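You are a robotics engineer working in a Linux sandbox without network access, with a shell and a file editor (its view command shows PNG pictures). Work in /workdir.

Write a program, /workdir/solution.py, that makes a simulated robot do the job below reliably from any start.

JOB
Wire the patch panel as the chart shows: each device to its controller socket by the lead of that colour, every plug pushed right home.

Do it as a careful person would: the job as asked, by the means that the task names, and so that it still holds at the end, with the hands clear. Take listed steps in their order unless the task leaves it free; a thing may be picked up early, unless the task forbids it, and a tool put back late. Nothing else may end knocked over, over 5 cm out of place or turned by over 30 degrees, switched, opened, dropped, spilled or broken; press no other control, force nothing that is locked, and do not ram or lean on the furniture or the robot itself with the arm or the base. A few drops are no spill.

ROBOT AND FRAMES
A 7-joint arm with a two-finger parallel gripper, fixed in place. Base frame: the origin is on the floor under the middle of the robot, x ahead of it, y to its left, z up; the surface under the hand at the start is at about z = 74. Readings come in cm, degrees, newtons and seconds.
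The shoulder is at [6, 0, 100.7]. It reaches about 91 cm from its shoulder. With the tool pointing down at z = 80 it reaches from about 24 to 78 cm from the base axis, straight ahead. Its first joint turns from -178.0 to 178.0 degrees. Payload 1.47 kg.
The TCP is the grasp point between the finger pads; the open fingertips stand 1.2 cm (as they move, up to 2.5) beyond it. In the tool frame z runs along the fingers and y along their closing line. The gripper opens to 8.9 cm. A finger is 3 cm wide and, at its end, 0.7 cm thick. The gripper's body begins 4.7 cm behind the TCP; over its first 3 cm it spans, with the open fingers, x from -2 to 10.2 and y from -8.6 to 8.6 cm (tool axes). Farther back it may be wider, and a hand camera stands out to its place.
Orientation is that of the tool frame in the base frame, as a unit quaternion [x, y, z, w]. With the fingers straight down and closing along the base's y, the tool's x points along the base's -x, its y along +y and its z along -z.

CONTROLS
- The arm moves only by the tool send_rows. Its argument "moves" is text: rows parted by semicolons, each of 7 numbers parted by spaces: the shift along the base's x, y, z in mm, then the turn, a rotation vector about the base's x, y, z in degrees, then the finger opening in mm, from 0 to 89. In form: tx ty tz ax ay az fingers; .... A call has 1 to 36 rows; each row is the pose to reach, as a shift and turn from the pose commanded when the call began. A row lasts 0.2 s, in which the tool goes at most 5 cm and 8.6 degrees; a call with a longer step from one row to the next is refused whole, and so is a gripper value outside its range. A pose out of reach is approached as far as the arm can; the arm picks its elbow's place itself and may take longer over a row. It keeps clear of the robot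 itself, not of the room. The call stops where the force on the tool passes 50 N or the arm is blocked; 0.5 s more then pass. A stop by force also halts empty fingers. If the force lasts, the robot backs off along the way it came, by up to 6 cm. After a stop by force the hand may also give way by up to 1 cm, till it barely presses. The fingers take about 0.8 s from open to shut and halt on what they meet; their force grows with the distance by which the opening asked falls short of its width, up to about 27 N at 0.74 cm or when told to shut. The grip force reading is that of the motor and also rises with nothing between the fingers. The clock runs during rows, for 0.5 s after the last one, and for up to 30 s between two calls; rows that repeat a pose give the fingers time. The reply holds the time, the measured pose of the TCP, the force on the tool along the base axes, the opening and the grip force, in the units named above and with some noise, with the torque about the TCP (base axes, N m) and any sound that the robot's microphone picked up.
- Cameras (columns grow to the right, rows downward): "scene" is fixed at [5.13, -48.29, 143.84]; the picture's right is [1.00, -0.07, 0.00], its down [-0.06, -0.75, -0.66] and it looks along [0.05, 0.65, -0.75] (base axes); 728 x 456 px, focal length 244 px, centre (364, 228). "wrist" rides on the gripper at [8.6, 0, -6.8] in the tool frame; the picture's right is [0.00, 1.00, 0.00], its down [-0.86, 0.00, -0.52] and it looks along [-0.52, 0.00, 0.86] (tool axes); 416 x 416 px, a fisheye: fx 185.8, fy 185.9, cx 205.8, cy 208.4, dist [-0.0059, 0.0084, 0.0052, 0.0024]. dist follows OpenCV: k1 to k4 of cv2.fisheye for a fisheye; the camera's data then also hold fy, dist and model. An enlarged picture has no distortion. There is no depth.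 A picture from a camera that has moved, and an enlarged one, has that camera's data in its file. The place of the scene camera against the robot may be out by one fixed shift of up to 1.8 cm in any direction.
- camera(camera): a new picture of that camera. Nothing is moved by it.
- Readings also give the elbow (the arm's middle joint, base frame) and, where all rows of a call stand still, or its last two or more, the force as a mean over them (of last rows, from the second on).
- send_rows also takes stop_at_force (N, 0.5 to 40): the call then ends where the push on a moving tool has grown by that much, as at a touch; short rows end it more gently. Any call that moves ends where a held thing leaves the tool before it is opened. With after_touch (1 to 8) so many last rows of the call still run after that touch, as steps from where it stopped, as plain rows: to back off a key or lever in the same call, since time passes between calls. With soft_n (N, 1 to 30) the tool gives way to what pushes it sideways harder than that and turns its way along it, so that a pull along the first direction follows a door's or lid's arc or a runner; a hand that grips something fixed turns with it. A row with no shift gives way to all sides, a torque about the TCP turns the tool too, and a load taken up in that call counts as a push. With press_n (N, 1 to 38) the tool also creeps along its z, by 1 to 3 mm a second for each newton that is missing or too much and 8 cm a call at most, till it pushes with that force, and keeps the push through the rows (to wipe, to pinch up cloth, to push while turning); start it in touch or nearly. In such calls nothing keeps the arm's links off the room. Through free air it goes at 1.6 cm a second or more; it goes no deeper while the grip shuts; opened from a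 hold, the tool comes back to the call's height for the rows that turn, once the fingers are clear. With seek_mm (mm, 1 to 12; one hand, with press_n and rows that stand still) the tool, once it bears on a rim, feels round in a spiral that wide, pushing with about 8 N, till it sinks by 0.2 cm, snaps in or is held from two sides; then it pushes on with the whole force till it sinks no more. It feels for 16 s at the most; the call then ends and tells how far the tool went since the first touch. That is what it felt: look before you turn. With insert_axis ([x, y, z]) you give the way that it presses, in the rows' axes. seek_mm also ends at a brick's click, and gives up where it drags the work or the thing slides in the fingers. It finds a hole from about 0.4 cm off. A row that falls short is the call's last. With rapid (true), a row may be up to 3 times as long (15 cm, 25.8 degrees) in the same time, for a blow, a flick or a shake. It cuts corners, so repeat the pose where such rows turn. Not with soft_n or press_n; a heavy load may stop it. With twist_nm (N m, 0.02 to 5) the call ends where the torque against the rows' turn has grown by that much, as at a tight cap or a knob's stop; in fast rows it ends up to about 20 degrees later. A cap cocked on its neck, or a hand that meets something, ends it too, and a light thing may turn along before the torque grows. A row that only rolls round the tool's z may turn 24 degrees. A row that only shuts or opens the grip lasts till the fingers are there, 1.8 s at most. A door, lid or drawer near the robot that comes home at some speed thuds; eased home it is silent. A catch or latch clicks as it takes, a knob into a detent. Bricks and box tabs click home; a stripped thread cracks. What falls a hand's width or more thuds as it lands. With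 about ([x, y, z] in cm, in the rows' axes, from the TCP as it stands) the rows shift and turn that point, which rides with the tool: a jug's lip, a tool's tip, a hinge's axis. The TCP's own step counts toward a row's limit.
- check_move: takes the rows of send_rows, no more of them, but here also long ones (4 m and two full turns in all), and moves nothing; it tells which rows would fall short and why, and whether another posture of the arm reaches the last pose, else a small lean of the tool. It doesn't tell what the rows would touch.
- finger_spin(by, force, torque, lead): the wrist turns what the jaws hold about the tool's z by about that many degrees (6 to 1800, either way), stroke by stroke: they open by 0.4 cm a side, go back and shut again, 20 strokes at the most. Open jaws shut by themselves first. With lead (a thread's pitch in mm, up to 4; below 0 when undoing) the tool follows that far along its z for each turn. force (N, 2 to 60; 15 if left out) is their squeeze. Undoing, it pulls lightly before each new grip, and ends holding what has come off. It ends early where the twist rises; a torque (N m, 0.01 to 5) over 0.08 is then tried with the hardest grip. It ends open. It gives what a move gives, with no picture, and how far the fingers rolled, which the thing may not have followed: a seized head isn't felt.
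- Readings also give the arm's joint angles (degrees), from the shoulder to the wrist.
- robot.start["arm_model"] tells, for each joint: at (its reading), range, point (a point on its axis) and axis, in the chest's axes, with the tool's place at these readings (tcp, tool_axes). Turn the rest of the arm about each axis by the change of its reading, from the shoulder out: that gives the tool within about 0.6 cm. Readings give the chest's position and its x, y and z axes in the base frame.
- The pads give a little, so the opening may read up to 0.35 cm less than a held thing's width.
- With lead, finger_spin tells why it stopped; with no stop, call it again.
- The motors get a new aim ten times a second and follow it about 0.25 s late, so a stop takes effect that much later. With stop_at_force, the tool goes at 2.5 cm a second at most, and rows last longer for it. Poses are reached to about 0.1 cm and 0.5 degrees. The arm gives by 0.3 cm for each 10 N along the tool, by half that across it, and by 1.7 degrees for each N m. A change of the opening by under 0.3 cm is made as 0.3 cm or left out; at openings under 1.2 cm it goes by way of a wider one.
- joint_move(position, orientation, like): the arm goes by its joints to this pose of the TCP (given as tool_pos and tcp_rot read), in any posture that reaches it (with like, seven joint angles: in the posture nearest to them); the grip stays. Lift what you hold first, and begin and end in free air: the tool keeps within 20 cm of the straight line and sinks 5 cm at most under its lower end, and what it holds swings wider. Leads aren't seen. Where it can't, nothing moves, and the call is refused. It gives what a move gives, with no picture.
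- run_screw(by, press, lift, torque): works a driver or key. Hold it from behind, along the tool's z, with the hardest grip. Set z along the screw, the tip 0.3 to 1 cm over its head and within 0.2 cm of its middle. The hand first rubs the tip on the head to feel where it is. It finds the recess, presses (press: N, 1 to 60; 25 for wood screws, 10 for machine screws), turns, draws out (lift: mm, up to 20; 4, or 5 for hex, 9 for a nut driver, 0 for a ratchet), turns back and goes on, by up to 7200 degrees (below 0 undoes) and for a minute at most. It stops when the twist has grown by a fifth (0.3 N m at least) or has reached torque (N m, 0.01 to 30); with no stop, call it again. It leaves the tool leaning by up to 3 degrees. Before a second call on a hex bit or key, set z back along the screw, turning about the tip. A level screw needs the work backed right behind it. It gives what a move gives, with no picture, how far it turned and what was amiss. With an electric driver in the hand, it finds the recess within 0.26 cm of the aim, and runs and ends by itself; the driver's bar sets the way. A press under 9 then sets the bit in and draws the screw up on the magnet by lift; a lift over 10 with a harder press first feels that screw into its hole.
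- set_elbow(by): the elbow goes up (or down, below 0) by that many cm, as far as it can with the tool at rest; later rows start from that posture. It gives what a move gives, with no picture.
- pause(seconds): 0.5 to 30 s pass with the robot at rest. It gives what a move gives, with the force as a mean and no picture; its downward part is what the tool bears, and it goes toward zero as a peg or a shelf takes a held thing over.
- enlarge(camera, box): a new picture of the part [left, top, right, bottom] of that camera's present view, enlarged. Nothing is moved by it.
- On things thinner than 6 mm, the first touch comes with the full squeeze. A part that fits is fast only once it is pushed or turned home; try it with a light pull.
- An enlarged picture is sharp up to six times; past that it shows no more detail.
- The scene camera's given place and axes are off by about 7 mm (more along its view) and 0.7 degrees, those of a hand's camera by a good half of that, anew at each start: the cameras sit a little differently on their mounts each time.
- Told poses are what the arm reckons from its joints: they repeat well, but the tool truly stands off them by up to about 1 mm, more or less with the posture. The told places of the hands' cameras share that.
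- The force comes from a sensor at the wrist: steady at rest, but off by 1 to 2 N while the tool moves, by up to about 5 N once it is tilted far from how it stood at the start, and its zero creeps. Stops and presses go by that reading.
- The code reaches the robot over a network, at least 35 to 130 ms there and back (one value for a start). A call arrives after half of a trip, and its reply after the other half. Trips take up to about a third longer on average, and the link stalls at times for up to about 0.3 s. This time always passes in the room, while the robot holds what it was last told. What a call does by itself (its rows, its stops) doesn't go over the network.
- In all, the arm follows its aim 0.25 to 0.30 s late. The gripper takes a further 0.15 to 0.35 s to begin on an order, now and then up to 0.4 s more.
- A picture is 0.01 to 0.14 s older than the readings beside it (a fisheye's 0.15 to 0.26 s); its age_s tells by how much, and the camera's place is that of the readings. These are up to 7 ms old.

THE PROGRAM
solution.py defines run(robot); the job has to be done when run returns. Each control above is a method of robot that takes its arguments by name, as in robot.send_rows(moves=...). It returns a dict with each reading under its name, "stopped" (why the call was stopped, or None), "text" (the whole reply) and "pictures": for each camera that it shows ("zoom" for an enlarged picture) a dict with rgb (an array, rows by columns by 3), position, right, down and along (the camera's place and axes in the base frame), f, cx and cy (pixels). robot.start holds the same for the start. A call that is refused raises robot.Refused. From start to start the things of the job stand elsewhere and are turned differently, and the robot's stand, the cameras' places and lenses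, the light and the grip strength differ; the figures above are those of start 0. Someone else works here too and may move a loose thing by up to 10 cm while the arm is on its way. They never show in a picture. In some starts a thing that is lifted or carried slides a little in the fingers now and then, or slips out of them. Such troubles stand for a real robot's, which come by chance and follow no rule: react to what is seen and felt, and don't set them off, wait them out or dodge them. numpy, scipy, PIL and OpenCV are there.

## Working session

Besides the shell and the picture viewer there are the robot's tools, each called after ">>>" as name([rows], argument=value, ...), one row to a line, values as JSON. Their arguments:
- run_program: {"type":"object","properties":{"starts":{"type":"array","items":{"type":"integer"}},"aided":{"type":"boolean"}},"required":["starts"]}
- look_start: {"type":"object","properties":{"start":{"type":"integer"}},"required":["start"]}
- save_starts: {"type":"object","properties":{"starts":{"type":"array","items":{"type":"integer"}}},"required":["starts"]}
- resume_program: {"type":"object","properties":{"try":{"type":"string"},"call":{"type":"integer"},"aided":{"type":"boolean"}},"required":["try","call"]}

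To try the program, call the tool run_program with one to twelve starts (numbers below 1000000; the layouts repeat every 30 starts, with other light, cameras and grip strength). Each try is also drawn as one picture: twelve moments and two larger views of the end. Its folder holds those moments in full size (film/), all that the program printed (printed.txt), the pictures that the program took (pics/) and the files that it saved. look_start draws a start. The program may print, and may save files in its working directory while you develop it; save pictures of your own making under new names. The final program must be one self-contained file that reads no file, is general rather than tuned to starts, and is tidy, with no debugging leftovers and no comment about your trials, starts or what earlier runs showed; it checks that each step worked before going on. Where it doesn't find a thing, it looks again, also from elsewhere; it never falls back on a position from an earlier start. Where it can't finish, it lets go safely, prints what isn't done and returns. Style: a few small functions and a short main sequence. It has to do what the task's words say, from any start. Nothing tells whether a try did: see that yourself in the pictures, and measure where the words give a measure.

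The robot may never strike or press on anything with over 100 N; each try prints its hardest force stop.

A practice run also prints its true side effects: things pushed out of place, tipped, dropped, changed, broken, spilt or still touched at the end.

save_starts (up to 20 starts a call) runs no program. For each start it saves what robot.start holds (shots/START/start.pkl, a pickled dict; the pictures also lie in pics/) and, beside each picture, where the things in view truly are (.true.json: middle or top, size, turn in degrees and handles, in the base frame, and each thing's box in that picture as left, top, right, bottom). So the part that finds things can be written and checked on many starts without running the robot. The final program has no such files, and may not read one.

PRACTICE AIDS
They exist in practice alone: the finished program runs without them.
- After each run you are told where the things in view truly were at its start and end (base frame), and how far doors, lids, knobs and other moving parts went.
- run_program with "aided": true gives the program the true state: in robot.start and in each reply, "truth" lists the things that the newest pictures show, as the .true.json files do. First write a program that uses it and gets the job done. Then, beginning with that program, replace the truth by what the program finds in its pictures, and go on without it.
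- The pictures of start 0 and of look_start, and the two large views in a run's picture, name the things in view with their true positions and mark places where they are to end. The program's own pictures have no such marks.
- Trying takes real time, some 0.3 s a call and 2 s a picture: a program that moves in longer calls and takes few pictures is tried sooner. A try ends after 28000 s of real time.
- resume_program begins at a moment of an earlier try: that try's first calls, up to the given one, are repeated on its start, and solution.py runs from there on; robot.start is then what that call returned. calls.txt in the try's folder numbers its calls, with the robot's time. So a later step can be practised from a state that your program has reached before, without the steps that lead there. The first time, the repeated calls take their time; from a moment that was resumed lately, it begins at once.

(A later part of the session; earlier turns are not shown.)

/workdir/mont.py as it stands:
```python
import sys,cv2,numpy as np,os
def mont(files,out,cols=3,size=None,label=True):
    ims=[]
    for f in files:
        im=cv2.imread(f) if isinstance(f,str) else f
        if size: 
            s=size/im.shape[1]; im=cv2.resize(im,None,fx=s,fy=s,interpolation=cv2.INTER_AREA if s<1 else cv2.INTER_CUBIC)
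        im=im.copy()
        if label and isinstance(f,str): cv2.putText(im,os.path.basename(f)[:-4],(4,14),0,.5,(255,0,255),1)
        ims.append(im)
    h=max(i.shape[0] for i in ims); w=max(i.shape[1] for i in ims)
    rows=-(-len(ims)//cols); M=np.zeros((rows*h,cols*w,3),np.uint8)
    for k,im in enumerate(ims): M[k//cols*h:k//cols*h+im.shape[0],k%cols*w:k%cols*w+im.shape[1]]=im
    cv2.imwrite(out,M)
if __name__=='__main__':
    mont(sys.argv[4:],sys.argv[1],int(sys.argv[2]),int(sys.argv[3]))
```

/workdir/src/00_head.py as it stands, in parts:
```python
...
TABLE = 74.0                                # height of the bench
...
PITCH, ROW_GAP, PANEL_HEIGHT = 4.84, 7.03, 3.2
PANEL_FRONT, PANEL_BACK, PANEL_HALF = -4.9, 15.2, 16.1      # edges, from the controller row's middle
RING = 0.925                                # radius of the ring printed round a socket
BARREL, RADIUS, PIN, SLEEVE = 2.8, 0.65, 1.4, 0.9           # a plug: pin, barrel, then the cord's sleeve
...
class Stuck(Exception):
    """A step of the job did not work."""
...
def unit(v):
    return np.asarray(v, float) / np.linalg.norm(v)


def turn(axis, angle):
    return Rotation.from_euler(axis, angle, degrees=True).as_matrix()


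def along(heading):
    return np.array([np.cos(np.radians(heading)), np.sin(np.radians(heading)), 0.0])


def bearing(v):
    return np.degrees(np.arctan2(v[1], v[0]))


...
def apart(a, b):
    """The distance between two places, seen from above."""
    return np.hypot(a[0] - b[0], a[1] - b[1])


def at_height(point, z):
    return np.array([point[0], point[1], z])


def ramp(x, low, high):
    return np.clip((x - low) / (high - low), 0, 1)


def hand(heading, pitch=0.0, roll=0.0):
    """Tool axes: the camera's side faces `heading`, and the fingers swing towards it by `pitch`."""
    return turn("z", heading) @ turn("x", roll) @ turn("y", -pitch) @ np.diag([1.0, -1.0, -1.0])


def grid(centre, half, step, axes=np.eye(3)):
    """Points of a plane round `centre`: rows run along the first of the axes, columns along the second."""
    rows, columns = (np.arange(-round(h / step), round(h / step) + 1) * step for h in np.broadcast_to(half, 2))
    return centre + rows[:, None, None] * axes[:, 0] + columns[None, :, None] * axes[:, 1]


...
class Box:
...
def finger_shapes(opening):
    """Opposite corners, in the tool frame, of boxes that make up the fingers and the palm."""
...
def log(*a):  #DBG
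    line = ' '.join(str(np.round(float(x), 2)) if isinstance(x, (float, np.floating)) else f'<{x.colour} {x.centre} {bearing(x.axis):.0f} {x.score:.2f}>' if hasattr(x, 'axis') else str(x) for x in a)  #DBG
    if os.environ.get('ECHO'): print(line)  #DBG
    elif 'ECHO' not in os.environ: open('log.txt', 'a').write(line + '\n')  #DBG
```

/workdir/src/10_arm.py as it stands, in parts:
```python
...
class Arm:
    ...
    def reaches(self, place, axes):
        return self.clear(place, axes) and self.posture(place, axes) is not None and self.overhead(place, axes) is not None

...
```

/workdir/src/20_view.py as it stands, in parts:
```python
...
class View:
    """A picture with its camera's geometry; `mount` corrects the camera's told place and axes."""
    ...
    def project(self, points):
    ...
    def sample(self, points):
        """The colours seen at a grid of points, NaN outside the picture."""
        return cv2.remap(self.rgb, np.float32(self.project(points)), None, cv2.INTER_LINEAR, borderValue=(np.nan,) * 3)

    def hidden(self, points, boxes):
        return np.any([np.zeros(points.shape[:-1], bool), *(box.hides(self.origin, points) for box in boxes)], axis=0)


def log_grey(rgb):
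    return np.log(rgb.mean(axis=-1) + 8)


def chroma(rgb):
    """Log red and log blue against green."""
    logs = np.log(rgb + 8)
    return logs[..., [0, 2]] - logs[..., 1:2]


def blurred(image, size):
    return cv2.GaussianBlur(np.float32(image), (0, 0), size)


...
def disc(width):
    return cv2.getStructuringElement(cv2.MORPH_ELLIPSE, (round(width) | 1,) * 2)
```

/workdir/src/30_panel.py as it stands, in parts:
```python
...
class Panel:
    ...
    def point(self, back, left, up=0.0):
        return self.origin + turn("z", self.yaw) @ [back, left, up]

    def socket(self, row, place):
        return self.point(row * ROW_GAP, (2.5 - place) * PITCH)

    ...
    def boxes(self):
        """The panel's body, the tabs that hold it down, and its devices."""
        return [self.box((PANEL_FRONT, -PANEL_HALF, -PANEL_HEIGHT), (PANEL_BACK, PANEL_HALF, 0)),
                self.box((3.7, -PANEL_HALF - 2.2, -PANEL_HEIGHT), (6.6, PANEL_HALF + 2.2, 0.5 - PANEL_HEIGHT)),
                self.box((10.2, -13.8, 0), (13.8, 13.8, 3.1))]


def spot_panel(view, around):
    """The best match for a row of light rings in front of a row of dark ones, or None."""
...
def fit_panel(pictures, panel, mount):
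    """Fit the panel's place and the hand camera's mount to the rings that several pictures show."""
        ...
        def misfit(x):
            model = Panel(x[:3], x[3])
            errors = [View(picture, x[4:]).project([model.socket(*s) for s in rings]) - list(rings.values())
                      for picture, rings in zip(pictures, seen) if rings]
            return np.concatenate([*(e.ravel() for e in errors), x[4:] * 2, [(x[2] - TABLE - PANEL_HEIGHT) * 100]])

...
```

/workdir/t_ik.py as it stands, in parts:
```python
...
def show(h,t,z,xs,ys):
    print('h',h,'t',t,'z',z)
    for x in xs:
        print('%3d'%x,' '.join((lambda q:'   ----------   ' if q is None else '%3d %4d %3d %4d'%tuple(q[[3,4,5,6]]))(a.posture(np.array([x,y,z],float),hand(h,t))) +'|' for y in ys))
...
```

```bash
cd /workdir && sed -i 's/^PITCH, ROW_GAP, PANEL_HEIGHT = .*/PITCH, ROW_GAP, PANEL_HEIGHT = 4.8, 7.0, 3.4/; s/= -4.9, 15.2, 16.1 /= -4.9, 15.1, 16.1 /' src/00_head.py && sed -i 's/(x\[2\] - TABLE - PANEL_HEIGHT) \* 100/(x[2] - TABLE - PANEL_HEIGHT) * 50/' src/30_panel.py
cat > src/40_plugs.py <<'E'
# ---------------------------------------------------------------- leads and plugs

HUES = {"red": (1.1, 0.1), "green": (-0.95, -0.5), "blue": (-0.45, 0.9), "yellow": (0.15, -1.2)}
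COLOURS = [*HUES, "white", "black"]


def smooth_mean(values, weights, size):
    overall = np.sum(values * weights) / (np.sum(weights) + 1e-6)
    return (blurred(values * weights, size) + 0.02 * overall) / (blurred(weights, size) + 0.02)


def narrow(match, step):
    """Drop what is too broad to be a lead."""
    solid = cv2.morphologyEx(np.uint8(match > 0.3), cv2.MORPH_OPEN, disc(3.4 / step))
    return np.float32(match * (1 - cv2.dilate(solid, disc(2.0 / step))))


@dataclass
class Plug:
    centre: np.ndarray      # the middle of the barrel
    axis: np.ndarray        # towards the pin
    colour: str
    score: float = 0.0

    @property
    def heading(self):
        return bearing(self.axis)


class Patch:
    """A flat piece of a view, with how much each of its points looks like each lead."""

    def __init__(self, view, points, bench):
        self.origin, self.points = view.origin, points
        self.step = np.linalg.norm(points[0, 1] - points[0, 0])
        rgb = view.sample(points)
        self.seen = ~np.isnan(rgb[..., 0]) & ~view.hidden(points, view.fingers)
        self.bare = self.seen & ~view.hidden(points, bench.obstacles)
        rgb = np.nan_to_num(rgb, nan=100.0)
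        tint, grey = chroma(rgb) - bench.white, log_grey(rgb)
        wood = bench.wood - bench.white
        plain = self.bare & (np.linalg.norm(tint - wood, axis=-1) < 0.08)
        light = grey - smooth_mean(grey, plain, 1.5 / self.step)
        self.match = {}
        for colour, hue in HUES.items():
            way = np.array(hue) - wood
            ahead, aside = (tint - wood) @ unit(way), np.abs((tint - wood) @ unit([-way[1], way[0]]))
            self.match[colour] = ramp(ahead, 0.2, 0.5) * ramp(aside / np.maximum(ahead, 0.1), 0.6, 0.4) * self.seen
        dull = ramp(np.linalg.norm(tint, axis=-1), 0.4, 0.25) * self.bare
        halo = ndimage.maximum_filter(self.match["blue"], round(0.6 / self.step))
        self.match["white"] = dull * ramp(tint @ wood / (wood @ wood), 0.7, 0.3) * ramp(light, -0.35, -0.1) * (1 - halo)
        self.match["black"] = dull * ramp(light, -0.45, -0.85)
        self.match["blue"] *= np.where(self.bare, 1, ramp(tint[..., 1], 0.45, 0.6))
        self.match = {colour: narrow(match, self.step) for colour, match in self.match.items()}
        self.leads = np.max(list(self.match.values()), axis=0)

    def others(self, colour):
        return np.max([match for name, match in self.match.items() if name != colour], axis=0)

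    def at(self, image, points):
        """The values of one of the patch's images at points of its plane."""
        base = self.points[0, 0]
        ways = np.column_stack([self.points[1, 0] - base, self.points[0, 1] - base]) / self.step ** 2
        return ndimage.map_coordinates(image, np.moveaxis((points - base) @ ways, -1, 0), np.float32, order=1)

    def mean(self, image, centres, heading, spans, sides):
        """The mean of an image over a pattern of points, set down at each centre with this heading."""
        offsets = np.array([[a, b, 0] for a in spans for b in sides]) @ turn("z", heading).T
        return self.at(image, centres[..., None, :] + offsets).mean(axis=-1)


def plug_score(patch, colour, centres, heading):
    """How well plugs lying at these centres with this heading explain the patch, 1 at best."""
    mean = lambda spans, sides: patch.mean(patch.match[colour], centres, heading, spans, sides)
    barrel = mean(np.linspace(-1.15, 1.15, 6), (-0.42, -0.15, 0.15, 0.42))
    flanks = mean(np.linspace(-1.2, 1.2, 5), (-1.05, 1.05))
    nose, shoulders = mean((1.9, 2.3), (-0.45, 0.45)), mean((-2.0, -2.4), (-0.65, 0.65))
    cord, beyond = mean((-1.8, -2.2, -2.7, -3.1), (0,)), mean((3.0, 3.4), (0,))
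    return 0.8 * barrel + 0.2 * cord - 0.5 * flanks - 0.2 * nose - 0.1 * shoulders - 0.1 * beyond


def spot_plugs(patch, colour):
    """The plugs of one colour that lie on the bare bench, best first."""
    thick = blurred(patch.match[colour] * patch.bare, 0.45 / patch.step)
    peaks = np.argwhere((thick == ndimage.maximum_filter(thick, round(1.2 / patch.step))) & (thick > 0.5))
    found = []
    for peak in sorted(map(tuple, peaks), key=lambda p: -thick[p])[:8]:
        centres = grid(patch.points[peak], 1.2, 0.2).reshape(-1, 3)
        scores = np.array([plug_score(patch, colour, centres, heading) for heading in range(0, 360, 10)])
        heading, spot = np.unravel_index(scores.argmax(), scores.shape)
        found.append(Plug(centres[spot], along(10 * heading), colour, scores.max()))
    plugs = []
    for plug in sorted(found, key=lambda p: -p.score):
        if plug.score > 0.55 and all(apart(plug.centre, other.centre) > 1.25 for other in plugs):
            plugs.append(plug)
    return plugs


def outline(plug, origin, points):
    """How far outside the plug's barrel and sleeve the rays from `origin` through `points` pass."""
    rays = points - origin
    rays = rays / np.linalg.norm(rays, axis=-1, keepdims=True)
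    cos, offset = rays @ plug.axis, origin - plug.centre
    sin = np.sqrt(np.maximum(1 - cos ** 2, 1e-4))
    side = np.abs(np.cross(rays, plug.axis) @ offset) / sin
    lengthwise = (offset @ plug.axis - cos * (rays @ offset)) / sin ** 2

    def cylinder(middle, length, radius):
        bulge = np.sqrt(np.maximum(radius ** 2 - side ** 2, 0)) * np.abs(cos)
        return np.maximum(side - radius, (np.abs(lengthwise - middle) - length / 2) * sin - bulge)

    return np.minimum(cylinder(0, BARREL, RADIUS), cylinder(-(BARREL + SLEEVE) / 2, SLEEVE, 0.3))


def fit_plug(plug, patch):
    """Refine a lying plug's place and heading on a close view."""
    near = (patch.seen if plug.colour in HUES else patch.bare) & (outline(plug, patch.origin, patch.points) < 0.8)
    points, match = patch.points[near], patch.match[plug.colour][near]
    if len(points) < 200:
        raise Stuck(f"the {plug.colour} plug is hidden")
    model = lambda x: Plug(plug.centre + [*x[:2], 0], along(plug.heading + 20 * x[2]), plug.colour)
    misfit = lambda x, blur: ramp(outline(model(x), patch.origin, points), blur, -blur) - match
    x = np.zeros(3)
    for blur in (0.3, 0.08):
        x = least_squares(misfit, x, args=(blur,), loss="soft_l1", f_scale=0.3, max_nfev=25).x
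    fitted = model(x)
    gaps = outline(fitted, patch.origin, points)
    fitted.score = match[gaps < -0.08].sum() / max(np.sum(gaps < -0.08), 1) - match[gaps > 0.15].mean()
    return fitted


def crowding(patch, centres, heading, inner=RADIUS + 0.3, spans=np.linspace(-1.5, 1.5, 9)):
    """The share of the fingers' landing places, on both sides of these centres, that leads cover."""
    sides = np.linspace(inner, inner + 1.1, 5)
    return patch.mean(patch.leads, centres, heading, spans, [*sides, *-sides])


def covered(patch, colour):
    """Whether another lead lies across this one, and so cuts its picture in pieces."""
    own = cv2.morphologyEx(np.uint8(patch.match[colour] > 0.3), cv2.MORPH_CLOSE, disc(0.3 / patch.step))
    pieces, count = ndimage.label(own, np.ones((3, 3)))
    big = [n for n in range(1, count + 1) if np.sum(pieces == n) * patch.step ** 2 > 0.9]
    bridges = cv2.dilate(np.uint8(patch.others(colour) > 0.3), disc(0.5 / patch.step))
    joined, _ = ndimage.label(own | bridges & cv2.dilate(own, disc(1.8 / patch.step)), np.ones((3, 3)))
    return len({joined[pieces == n][0] for n in big}) < len(big)


def spot_cord(patch, colour, around, radius):
    """A straight piece of a lead's cord with room for the fingers on both sides, or None."""
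    line = blurred(patch.match[colour], 0.12 / patch.step) * patch.bare
    centres = patch.points[(line > 0.5) & (np.linalg.norm(patch.points - around, axis=-1) < radius)]
    centres, best = centres[::len(centres) // 600 + 1], None
    for heading in range(0, 180, 10) if len(centres) else ():
        scores = (patch.mean(line, centres, heading, np.linspace(-1.6, 1.6, 7), (0,)) - 4 * crowding(patch, centres, heading, 0.6)
                  - 2 * patch.mean(1.0 - patch.bare, centres, heading, (-2, 0, 2), (-2.5, 2.5)))
        if scores.max() > (best.score if best else 0.4):
            best = Plug(centres[scores.argmax()], along(heading), colour, scores.max())
    return best


E
cat > src/45_chart.py <<'E'
# ---------------------------------------------------------------- the chart

CHART_LEAN, CHART_HALF, CHART_HEIGHT = 30.0, 21.0, 30.0
CHART_ROWS = 22.3 - 4.08 * np.arange(6)     # how far up its face the drawn leads are
DRAWN_MIDDLE, DRAWN_LENGTH = 3.5, 22.0


def chart_axes(yaw):
    """Down the chart's face, to its right, and out of it."""
    return turn("z", yaw) @ turn("y", CHART_LEAN) @ np.array([[0, 0, -1.0], [0, -1, 0], [-1, 0, 0]])


def spot_chart(patch):
    """The middle of the chart's foot and its yaw, from the leads drawn on it; None if they do not show."""
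    middles, yaws = [], []
    for colour in HUES:
        pieces, count = ndimage.label(patch.match[colour] > 0.4)
        for n, (rows, columns) in enumerate(ndimage.find_objects(pieces), 1):
            height, width = (rows.stop - rows.start) * patch.step, (columns.stop - columns.start) * patch.step
            if 0.7 < width / DRAWN_LENGTH < 1.4 and height < 0.4 * width:
                ends = [patch.points[:, column][pieces[:, column] == n].mean(axis=0)
                        for column in (columns.start + 2, columns.stop - 3)]
                left, right = ((end - patch.origin) / (patch.origin[2] - end[2]) for end in ends)
                drop = (DRAWN_LENGTH - 5 * patch.step) / np.linalg.norm(left - right)
                middles.append(patch.origin + drop * (left + right) / 2)
                yaws.append(bearing(left - right) - 90)
    if len(yaws) < 3:
        return None
    down, right, _ = chart_axes(np.median(yaws)).T
    feet = [middle + down * (TABLE - middle[2]) / down[2] - right * DRAWN_MIDDLE for middle in middles]
    return np.median(feet, axis=0), np.median(yaws)


def lettering(rgb):
    """Dark print on a light ground as ink from 0 to 1, cut to the print's own box."""
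    grey = log_grey(np.nan_to_num(rgb, nan=np.nanmax(rgb)))
    ink = np.float32(ramp(grey, np.percentile(grey, 75), np.percentile(grey, 2)))
    marks, _ = ndimage.label(ink > 0.5)
    rows, columns = np.nonzero(np.isin(marks, marks[len(marks) // 2]) & (marks > 0))
    return ink[rows.min():rows.max() + 1, columns.min():columns.max() + 1]


def likeness(ink, scale, label):
    """The best correlation of a piece of print, at about this scale, with a label on the panel."""
    sized = (cv2.resize(ink, None, fx=scale * k, fy=scale * k, interpolation=cv2.INTER_AREA) for k in (0.96, 1, 1.04))
    padded = (cv2.copyMakeBorder(image, 3, 3, 3, 3, cv2.BORDER_CONSTANT) for image in sized)
    fitting = [image for image in padded if np.all(np.less_equal(image.shape, label.shape))]
    return max((cv2.matchTemplate(label, image, cv2.TM_CCOEFF_NORMED).max() for image in fitting), default=0)


def read_chart(view, foot, yaw, panel, panel_views, white):
    """Each colour's (controller socket, device socket), by matching the chart's print with the panel's; or None."""
    step, axes, upright = 0.05, chart_axes(yaw), turn("z", panel.yaw + 180)
    piece = lambda up, right, half: view.sample(grid(foot + axes @ [-up, right, 0], half, step, axes))

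    def label(back, place, half, sign):
        points = grid(panel.point(back, (2.5 - place) * PITCH), half, step, upright)
        return np.float32(sign * np.median([np.nan_to_num(log_grey(v.sample(points))) for v in panel_views], axis=0))

    names = [label(4.9, place, (1.1, 2.7), -1) for place in range(6)]
    letters = [label(-2.75, place, (1.6, 1.8), 1) for place in range(6)]
    by_letter, by_name, by_colour = [], [], []
    for up in CHART_ROWS:
        letter, name = lettering(piece(up + 0.7, 17.6, (2.0, 2.4))), lettering(piece(up + 0.9, -14.3, (1.9, 6.1)))
        by_letter.append([likeness(letter, 2.15 / step / letter.shape[0], other) for other in letters])
        by_name.append([likeness(name, 4.2 / step / name.shape[1], other) for other in names])
        drawn = np.nanmedian([piece(up, DRAWN_MIDDLE + end, (0.3, 0.6)) for end in (-9.7, 9.7)], axis=(0, 1, 2))
        paper = np.nanpercentile(piece(up, DRAWN_MIDDLE, (2, 12)), 75, axis=(0, 1))
        look = np.r_[chroma(drawn) - white, log_grey(drawn) - log_grey(paper)]
        looks = [*([*hue, look[2]] for hue in HUES.values()), (0, 0, 0), (0, 0, -1.4)]
        by_colour.append(1 - np.linalg.norm(look - looks, axis=1) / 2)
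    tables = np.nan_to_num([by_letter, by_name, by_colour])
    choices = [linear_sum_assignment(-table)[1] for table in tables]
    log('chart', choices, [table[range(6), choice].min() for table, choice in zip(tables, choices)], [np.min(np.sort(t, 1)[:, -1] - np.sort(t, 1)[:, -2]) for t in tables])  #DBG
    if any(table[range(6), choice].min() < 0.4 for table, choice in zip(tables, choices)):
        return None
    return {COLOURS[colour]: ((0, int(letter)), (1, int(name))) for letter, name, colour in zip(*choices)}


E
cat > src/50_bench.py <<'E'
# ---------------------------------------------------------------- looking at the bench

class Bench:
    """The arm, its hand camera, and what has been learned about the bench."""

    def __init__(self, robot):
        self.fixed, self.obstacles = [], []
        self.robot, self.arm = robot, Arm(robot, self.obstacles)
        self.lens = robot.start["pictures"]["wrist"]
        lens = View(self.lens)
        self.eye = (lens.origin - self.arm.place) @ self.arm.axes, self.arm.axes.T @ lens.axes
        self.mount = np.zeros(6)
        self.panel = self.white = self.wood = None
        self.chart = {}         # colour: (controller socket, device socket)
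        self.wired = set()      # the sockets that have their plug
        self.scans = []         # the newest wide views of the bench
        self.count = 0  #DBG

    def update(self, *boxes):
        """Add fixed obstacles, and count the plugs that stand in the panel among them."""
        self.fixed += boxes
        standing = (Box(self.panel.socket(*s), np.eye(3), (-0.7, -0.7, 0), (0.7, 0.7, BARREL + SLEEVE)) for s in self.wired)
        self.obstacles[:] = [*self.fixed, *standing]

    def anchor(self, colour):
        """Where the lead's one plugged-in end is, or None."""
        return next((self.panel.socket(*s) for s in self.chart[colour] if s in self.wired), None)

    def look(self, centre, radius, tag=''):
        """An enlarged picture of the ball round `centre`."""
        arm = self.arm
        origin, axes = arm.place + arm.axes @ self.eye[0], arm.axes @ self.eye[1]
        lens = View({**self.lens, "position": origin, **dict(zip(("right", "down", "along"), axes.T))})
        half = min(lens.focal[0] * np.arctan(radius / np.linalg.norm(centre - origin)), 150)
        middle = np.clip(lens.project(centre), 45 + half, len(lens.rgb) - 45 - half)
        box = [int(value) for value in (*(middle - half), *(middle + half))]
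        reply = self.robot.enlarge(camera="wrist", box=box)  #DBG
        picture = reply["pictures"]["zoom"]  #DBG
        self.count += 1; log('  pic', self.count, tag, box)  #DBG
        pickle.dump(dict(tag=tag, pic=picture, tool=(arm.place, arm.axes, arm.width), mount=self.mount, centre=centre, radius=radius, panel=self.panel and (self.panel.origin, self.panel.yaw), white=self.white, wood=self.wood, wired=set(self.wired), boxes=[vars(b) for b in self.obstacles], truth=reply.get('truth'), clock=arm.reply['clock']), open(f'v{self.count:03d}_{tag}.pkl', 'wb'))  #DBG
        #REL picture = self.robot.enlarge(camera="wrist", box=box)["pictures"]["zoom"]
        return View(picture, self.mount, [Box(arm.place, arm.axes, *shape) for shape in finger_shapes(arm.width)])

    def patch(self, centre, radius, tag=''):
        """A picture of the bench round `centre`, in the plane of the lying plugs' axes."""
        centre = at_height(centre, TABLE + RADIUS)
        return Patch(self.look(centre, radius, tag), grid(centre, radius * 1.15, max(0.06, radius / 170)), self)

    def hover(self, point, height, heading=None):
        """Put the camera about `height` over a point, as near straight above it as the arm reaches."""
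        facing = self.arm.facing(point)
        for pitch, back in ((15, 0), (15, 5), (25, 10), (35, 16), (45, 24), (10, -6), (0, -12)):
            axes = hand(facing if heading is None else heading, pitch)
            place = at_height(point, TABLE + height) - axes @ self.eye[0] - along(facing) * back
            if self.arm.reaches(place, axes):
                return self.arm.fly(place, axes)
        raise Stuck("there is no view of a place")

    def scan(self, centre, radius=24):
        self.hover(centre, 1.45 * radius)
        self.scans = [self.patch(centre, radius, 'wide'), *self.scans[:2]]
        return self.scans[0]

    def survey_panel(self):
        """Find the panel, and use its sockets to calibrate the hand camera and its colours; returns views of it."""
        for side in (0, 20, -20):
            around = np.array([52.0, side, TABLE])
            self.hover(around, 36)
            panel = spot_panel(self.look(around, 30, 'find'), around)
            if panel is None:
                continue
            middle, pictures = panel.point(ROW_GAP / 2, 0), []
            for heading, pitch, back, left, up in ((0, 20, -10, 0, 22), (-75, 15, -6, 8, 18), (75, 15, -6, -8, 18),
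                                                   (-80, 60, 0, 16, 15), (-120, -15, -4, -8, 15)):
                self.arm.fly(panel.point(back, left, up), hand(panel.yaw + heading, pitch))
                pictures.append(self.look(middle, 15, 'cal').picture)
            fit = fit_panel(pictures, panel, self.mount)
            if fit is not None:
                self.panel, self.mount = fit
                self.update(*self.panel.boxes())
                views, axes = [View(picture, self.mount) for picture in pictures], turn("z", self.panel.yaw)
                strip = lambda *at: np.nanmedian(views[0].sample(grid(self.panel.point(*at), (0.6, 14), 0.2, axes)), (0, 1))
                self.white, self.wood = chroma(strip(ROW_GAP + 2, 0)), chroma(strip(PANEL_FRONT - 3, 0, -PANEL_HEIGHT))
                log('colours', self.white, self.wood)  #DBG
                return views
        raise Stuck("the panel was not found")

    def survey_chart(self, panel_views):
        """Find the chart behind the panel and read it."""
        for side in (0, 10, -10):
            self.arm.fly(self.panel.point(0, side, 25), hand(self.panel.yaw, 58))
            found = self.panel.point(PANEL_BACK + 5, side, -PANEL_HEIGHT), self.panel.yaw
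            for radius in (38, 24):
                if found is not None:
                    axes = chart_axes(found[1])
                    middle = found[0] - axes[:, 0] * 12
                    view = self.look(middle, radius, 'chart')
                    found = spot_chart(Patch(view, grid(middle, (20, radius), radius / 200, axes), self))
            self.chart = found and read_chart(view, *found, self.panel, panel_views, self.white) or {}
            log('chart at', found, self.chart)  #DBG
            if self.chart:
                corners = (-CHART_HEIGHT - 0.5, -CHART_HALF - 0.7, -15), (0.5, CHART_HALF + 0.7, 0.5)
                return self.update(Box(found[0], chart_axes(found[1]), *corners))
        raise Stuck("the chart could not be read")


E
cat > t_common.py <<'E'
import os,glob,warnings; os.environ.setdefault('ECHO','1'); warnings.simplefilter('ignore')
for f in sorted(glob.glob('src/*.py')): exec(open(f).read())
from types import SimpleNamespace as NS
from mont import mont
def load(f):
    d=pickle.load(open(f,'rb')); b=NS(white=d['white'],wood=d['wood'],panel=d['panel'] and Panel(*d['panel']),wired=d['wired'])
    b.obstacles=[Box(**x) for x in d['boxes']] if 'boxes' in d else b.panel.boxes() if b.panel else []
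    v=View(d['pic'],d['mount'],[Box(*d['tool'][:2],*s) for s in finger_shapes(d['tool'][2])]); return d,b,v
def patch_of(f):
    d,b,v=load(f); c=at_height(d['centre'],TABLE+RADIUS); r=d['radius']; return d,b,v,Patch(v,grid(c,r*1.15,max(.06,r/170)),b)
E
cat > t_chart.py <<'E'
exec(open('t_common.py').read())
for f in sorted(glob.glob('runs/005_start*/views.pkl')):
    V={v['tag']:v for v in pickle.load(open(f,'rb'))}; v=View(V['midz']['pic']); P=spot_panel(v,np.array([52,0,74.]))
    pics=[V[k]['pic'] for k in ('midz','cal1','cal2')]; fit=fit_panel(pics,P,np.zeros(6))
    if fit is None: print(f,'nofit'); continue
    P,m=fit; views=[View(p,m) for p in pics]; axes=turn('z',P.yaw)
    strip = lambda *at: np.nanmedian(views[0].sample(grid(P.point(*at), (0.6, 14), 0.2, axes)), (0, 1))
    b=NS(white=chroma(strip(9,0)),wood=chroma(strip(-8,0,-3.4)),obstacles=P.boxes())
    found=P.point(20,0,-3.4),P.yaw
    for k,radius in (('chart0',38),('chart0',24)):
        ax=chart_axes(found[1]); mid=found[0]-ax[:,0]*12; view=View(V[k]['pic'],m); found=spot_chart(Patch(view,grid(mid,(20,radius),radius/200,ax),b)); print(f,found)
        if found is None: break
    if found: print(read_chart(view,*found,P,views,b.white))
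E
python t_chart.py
```

```text
fit [12, 12, 8] 0.09 [51.73 10.08 77.4   0.    0.07 -0.07 -0.12  0.07 -0.01  0.03]
runs/005_start11/views.pkl (array([78.07, -2.72, 74.  ]), -1.3811263073163573)
runs/005_start11/views.pkl (array([77.48, -2.63, 74.  ]), -1.4851155094836628)
chart [array([1, 2, 0, 5, 3, 4]), array([0, 1, 2, 3, 4, 5]), array([0, 5, 3, 1, 2, 4])] [0.23795075714588165, 0.1569817215204239, 0.8912777244805292] [0.03933900594711304, 0.11416858434677124, 0.4261630381918742]
None
fit [12, 12, 8] 0.16 [51.71 10.08 77.4  -0.15 -0.03 -0.09  0.47  0.27 -0.03  0.23]
runs/005_start19/views.pkl (array([76.19, 18.34, 74.  ]), -2.600724214162149)
runs/005_start19/views.pkl (array([75.96, 18.24, 74.  ]), -2.6007242141621063)
chart [array([1, 2, 0, 5, 3, 4]), array([0, 1, 2, 3, 4, 5]), array([0, 5, 3, 1, 2, 4])] [0.20209571719169617, 0.2024870663881302, 0.9394667072895586] [0.013293683528900146, 0.12220388650894165, 0.44144945455933193]
None
fit [12, 12, 10] 0.19 [56.72  5.08 77.4   0.76 -0.    0.09 -0.23  0.21  0.18  0.13]
runs/005_start21/views.pkl (array([78.91,  6.65, 74.  ]), 0.09373424626964777)
runs/005_start21/views.pkl (array([79.01,  6.69, 74.  ]), -0.14083857121944732)
chart [array([1, 2, 0, 5, 3, 4]), array([0, 1, 2, 3, 4, 5]), array([0, 5, 3, 1, 2, 4])] [0.8672361969947815, 0.8935537338256836, 0.882897608490166] [0.05700182914733887, 0.2783026099205017, 0.43302211438388705]
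{'red': ((0, 1), (1, 0)), 'black': ((0, 2), (1, 1)), 'yellow': ((0, 0), (1, 2)), 'green': ((0, 5), (1, 3)), 'blue': ((0, 3), (1, 4)), 'white': ((0, 4), (1, 5))}
fit [12, 12, 10] 0.2 [51.75  4.97 77.4  -0.24 -0.5   0.13 -0.37 -0.12 -0.18  0.2 ]
runs/005_start3/views.pkl (array([72.45, -3.4 , 74.  ]), 3.768141969133083)
runs/005_start3/views.pkl (array([72.25, -3.43, 74.  ]), 3.9867122989891257)
chart [array([1, 2, 0, 5, 3, 4]), array([0, 1, 2, 3, 4, 5]), array([0, 5, 3, 1, 2, 4])] [0.8538578152656555, 0.8961647152900696, 0.9096783822798689] [0.04481929540634155, 0.38834166526794434, 0.48025343372142804]
{'red': ((0, 1), (1, 0)), 'black': ((0, 2), (1, 1)), 'yellow': ((0, 0), (1, 2)), 'green': ((0, 5), (1, 3)), 'blue': ((0, 3), (1, 4)), 'white': ((0, 4), (1, 5))}
fit [12, 12, 8] 0.11 [51.77  9.98 77.4  -0.11  0.11 -0.06  0.06 -0.24  0.1   0.09]
runs/005_start6/views.pkl (array([75.46,  8.06, 74.  ]), 6.45819433243534)
runs/005_start6/views.pkl (array([75.15,  8.  , 74.  ]), 6.206633663466484)
chart [array([1, 2, 0, 5, 3, 4]), array([0, 1, 2, 3, 4, 5]), array([0, 5, 3, 1, 2, 4])] [0.2308347225189209, 0.14531007409095764, 0.903973456328796] [0.021136164665222168, 0.05347687005996704, 0.4319652327662311]
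None
fit [12, 9, 12] 0.18 [ 51.83 -10.08  77.4    0.13   0.4    0.1    0.23  -0.16   0.08   0.16]
runs/005_start8/views.pkl (array([76.41, -9.15, 74.  ]), -7.864327387779078)
runs/005_start8/views.pkl (array([76.47, -9.14, 74.  ]), -7.971767676521125)
chart [array([1, 2, 0, 5, 3, 4]), array([0, 1, 2, 3, 4, 5]), array([0, 5, 3, 1, 2, 4])] [0.9010060429573059, 0.9097524285316467, 0.8761051556220923] [0.15908855199813843, 0.39974457025527954, 0.45242631165684677]
{'red': ((0, 1), (1, 0)), 'black': ((0, 2), (1, 1)), 'yellow': ((0, 0), (1, 2)), 'green': ((0, 5), (1, 3)), 'blue': ((0, 3), (1, 4)), 'white': ((0, 4), (1, 5))}
```

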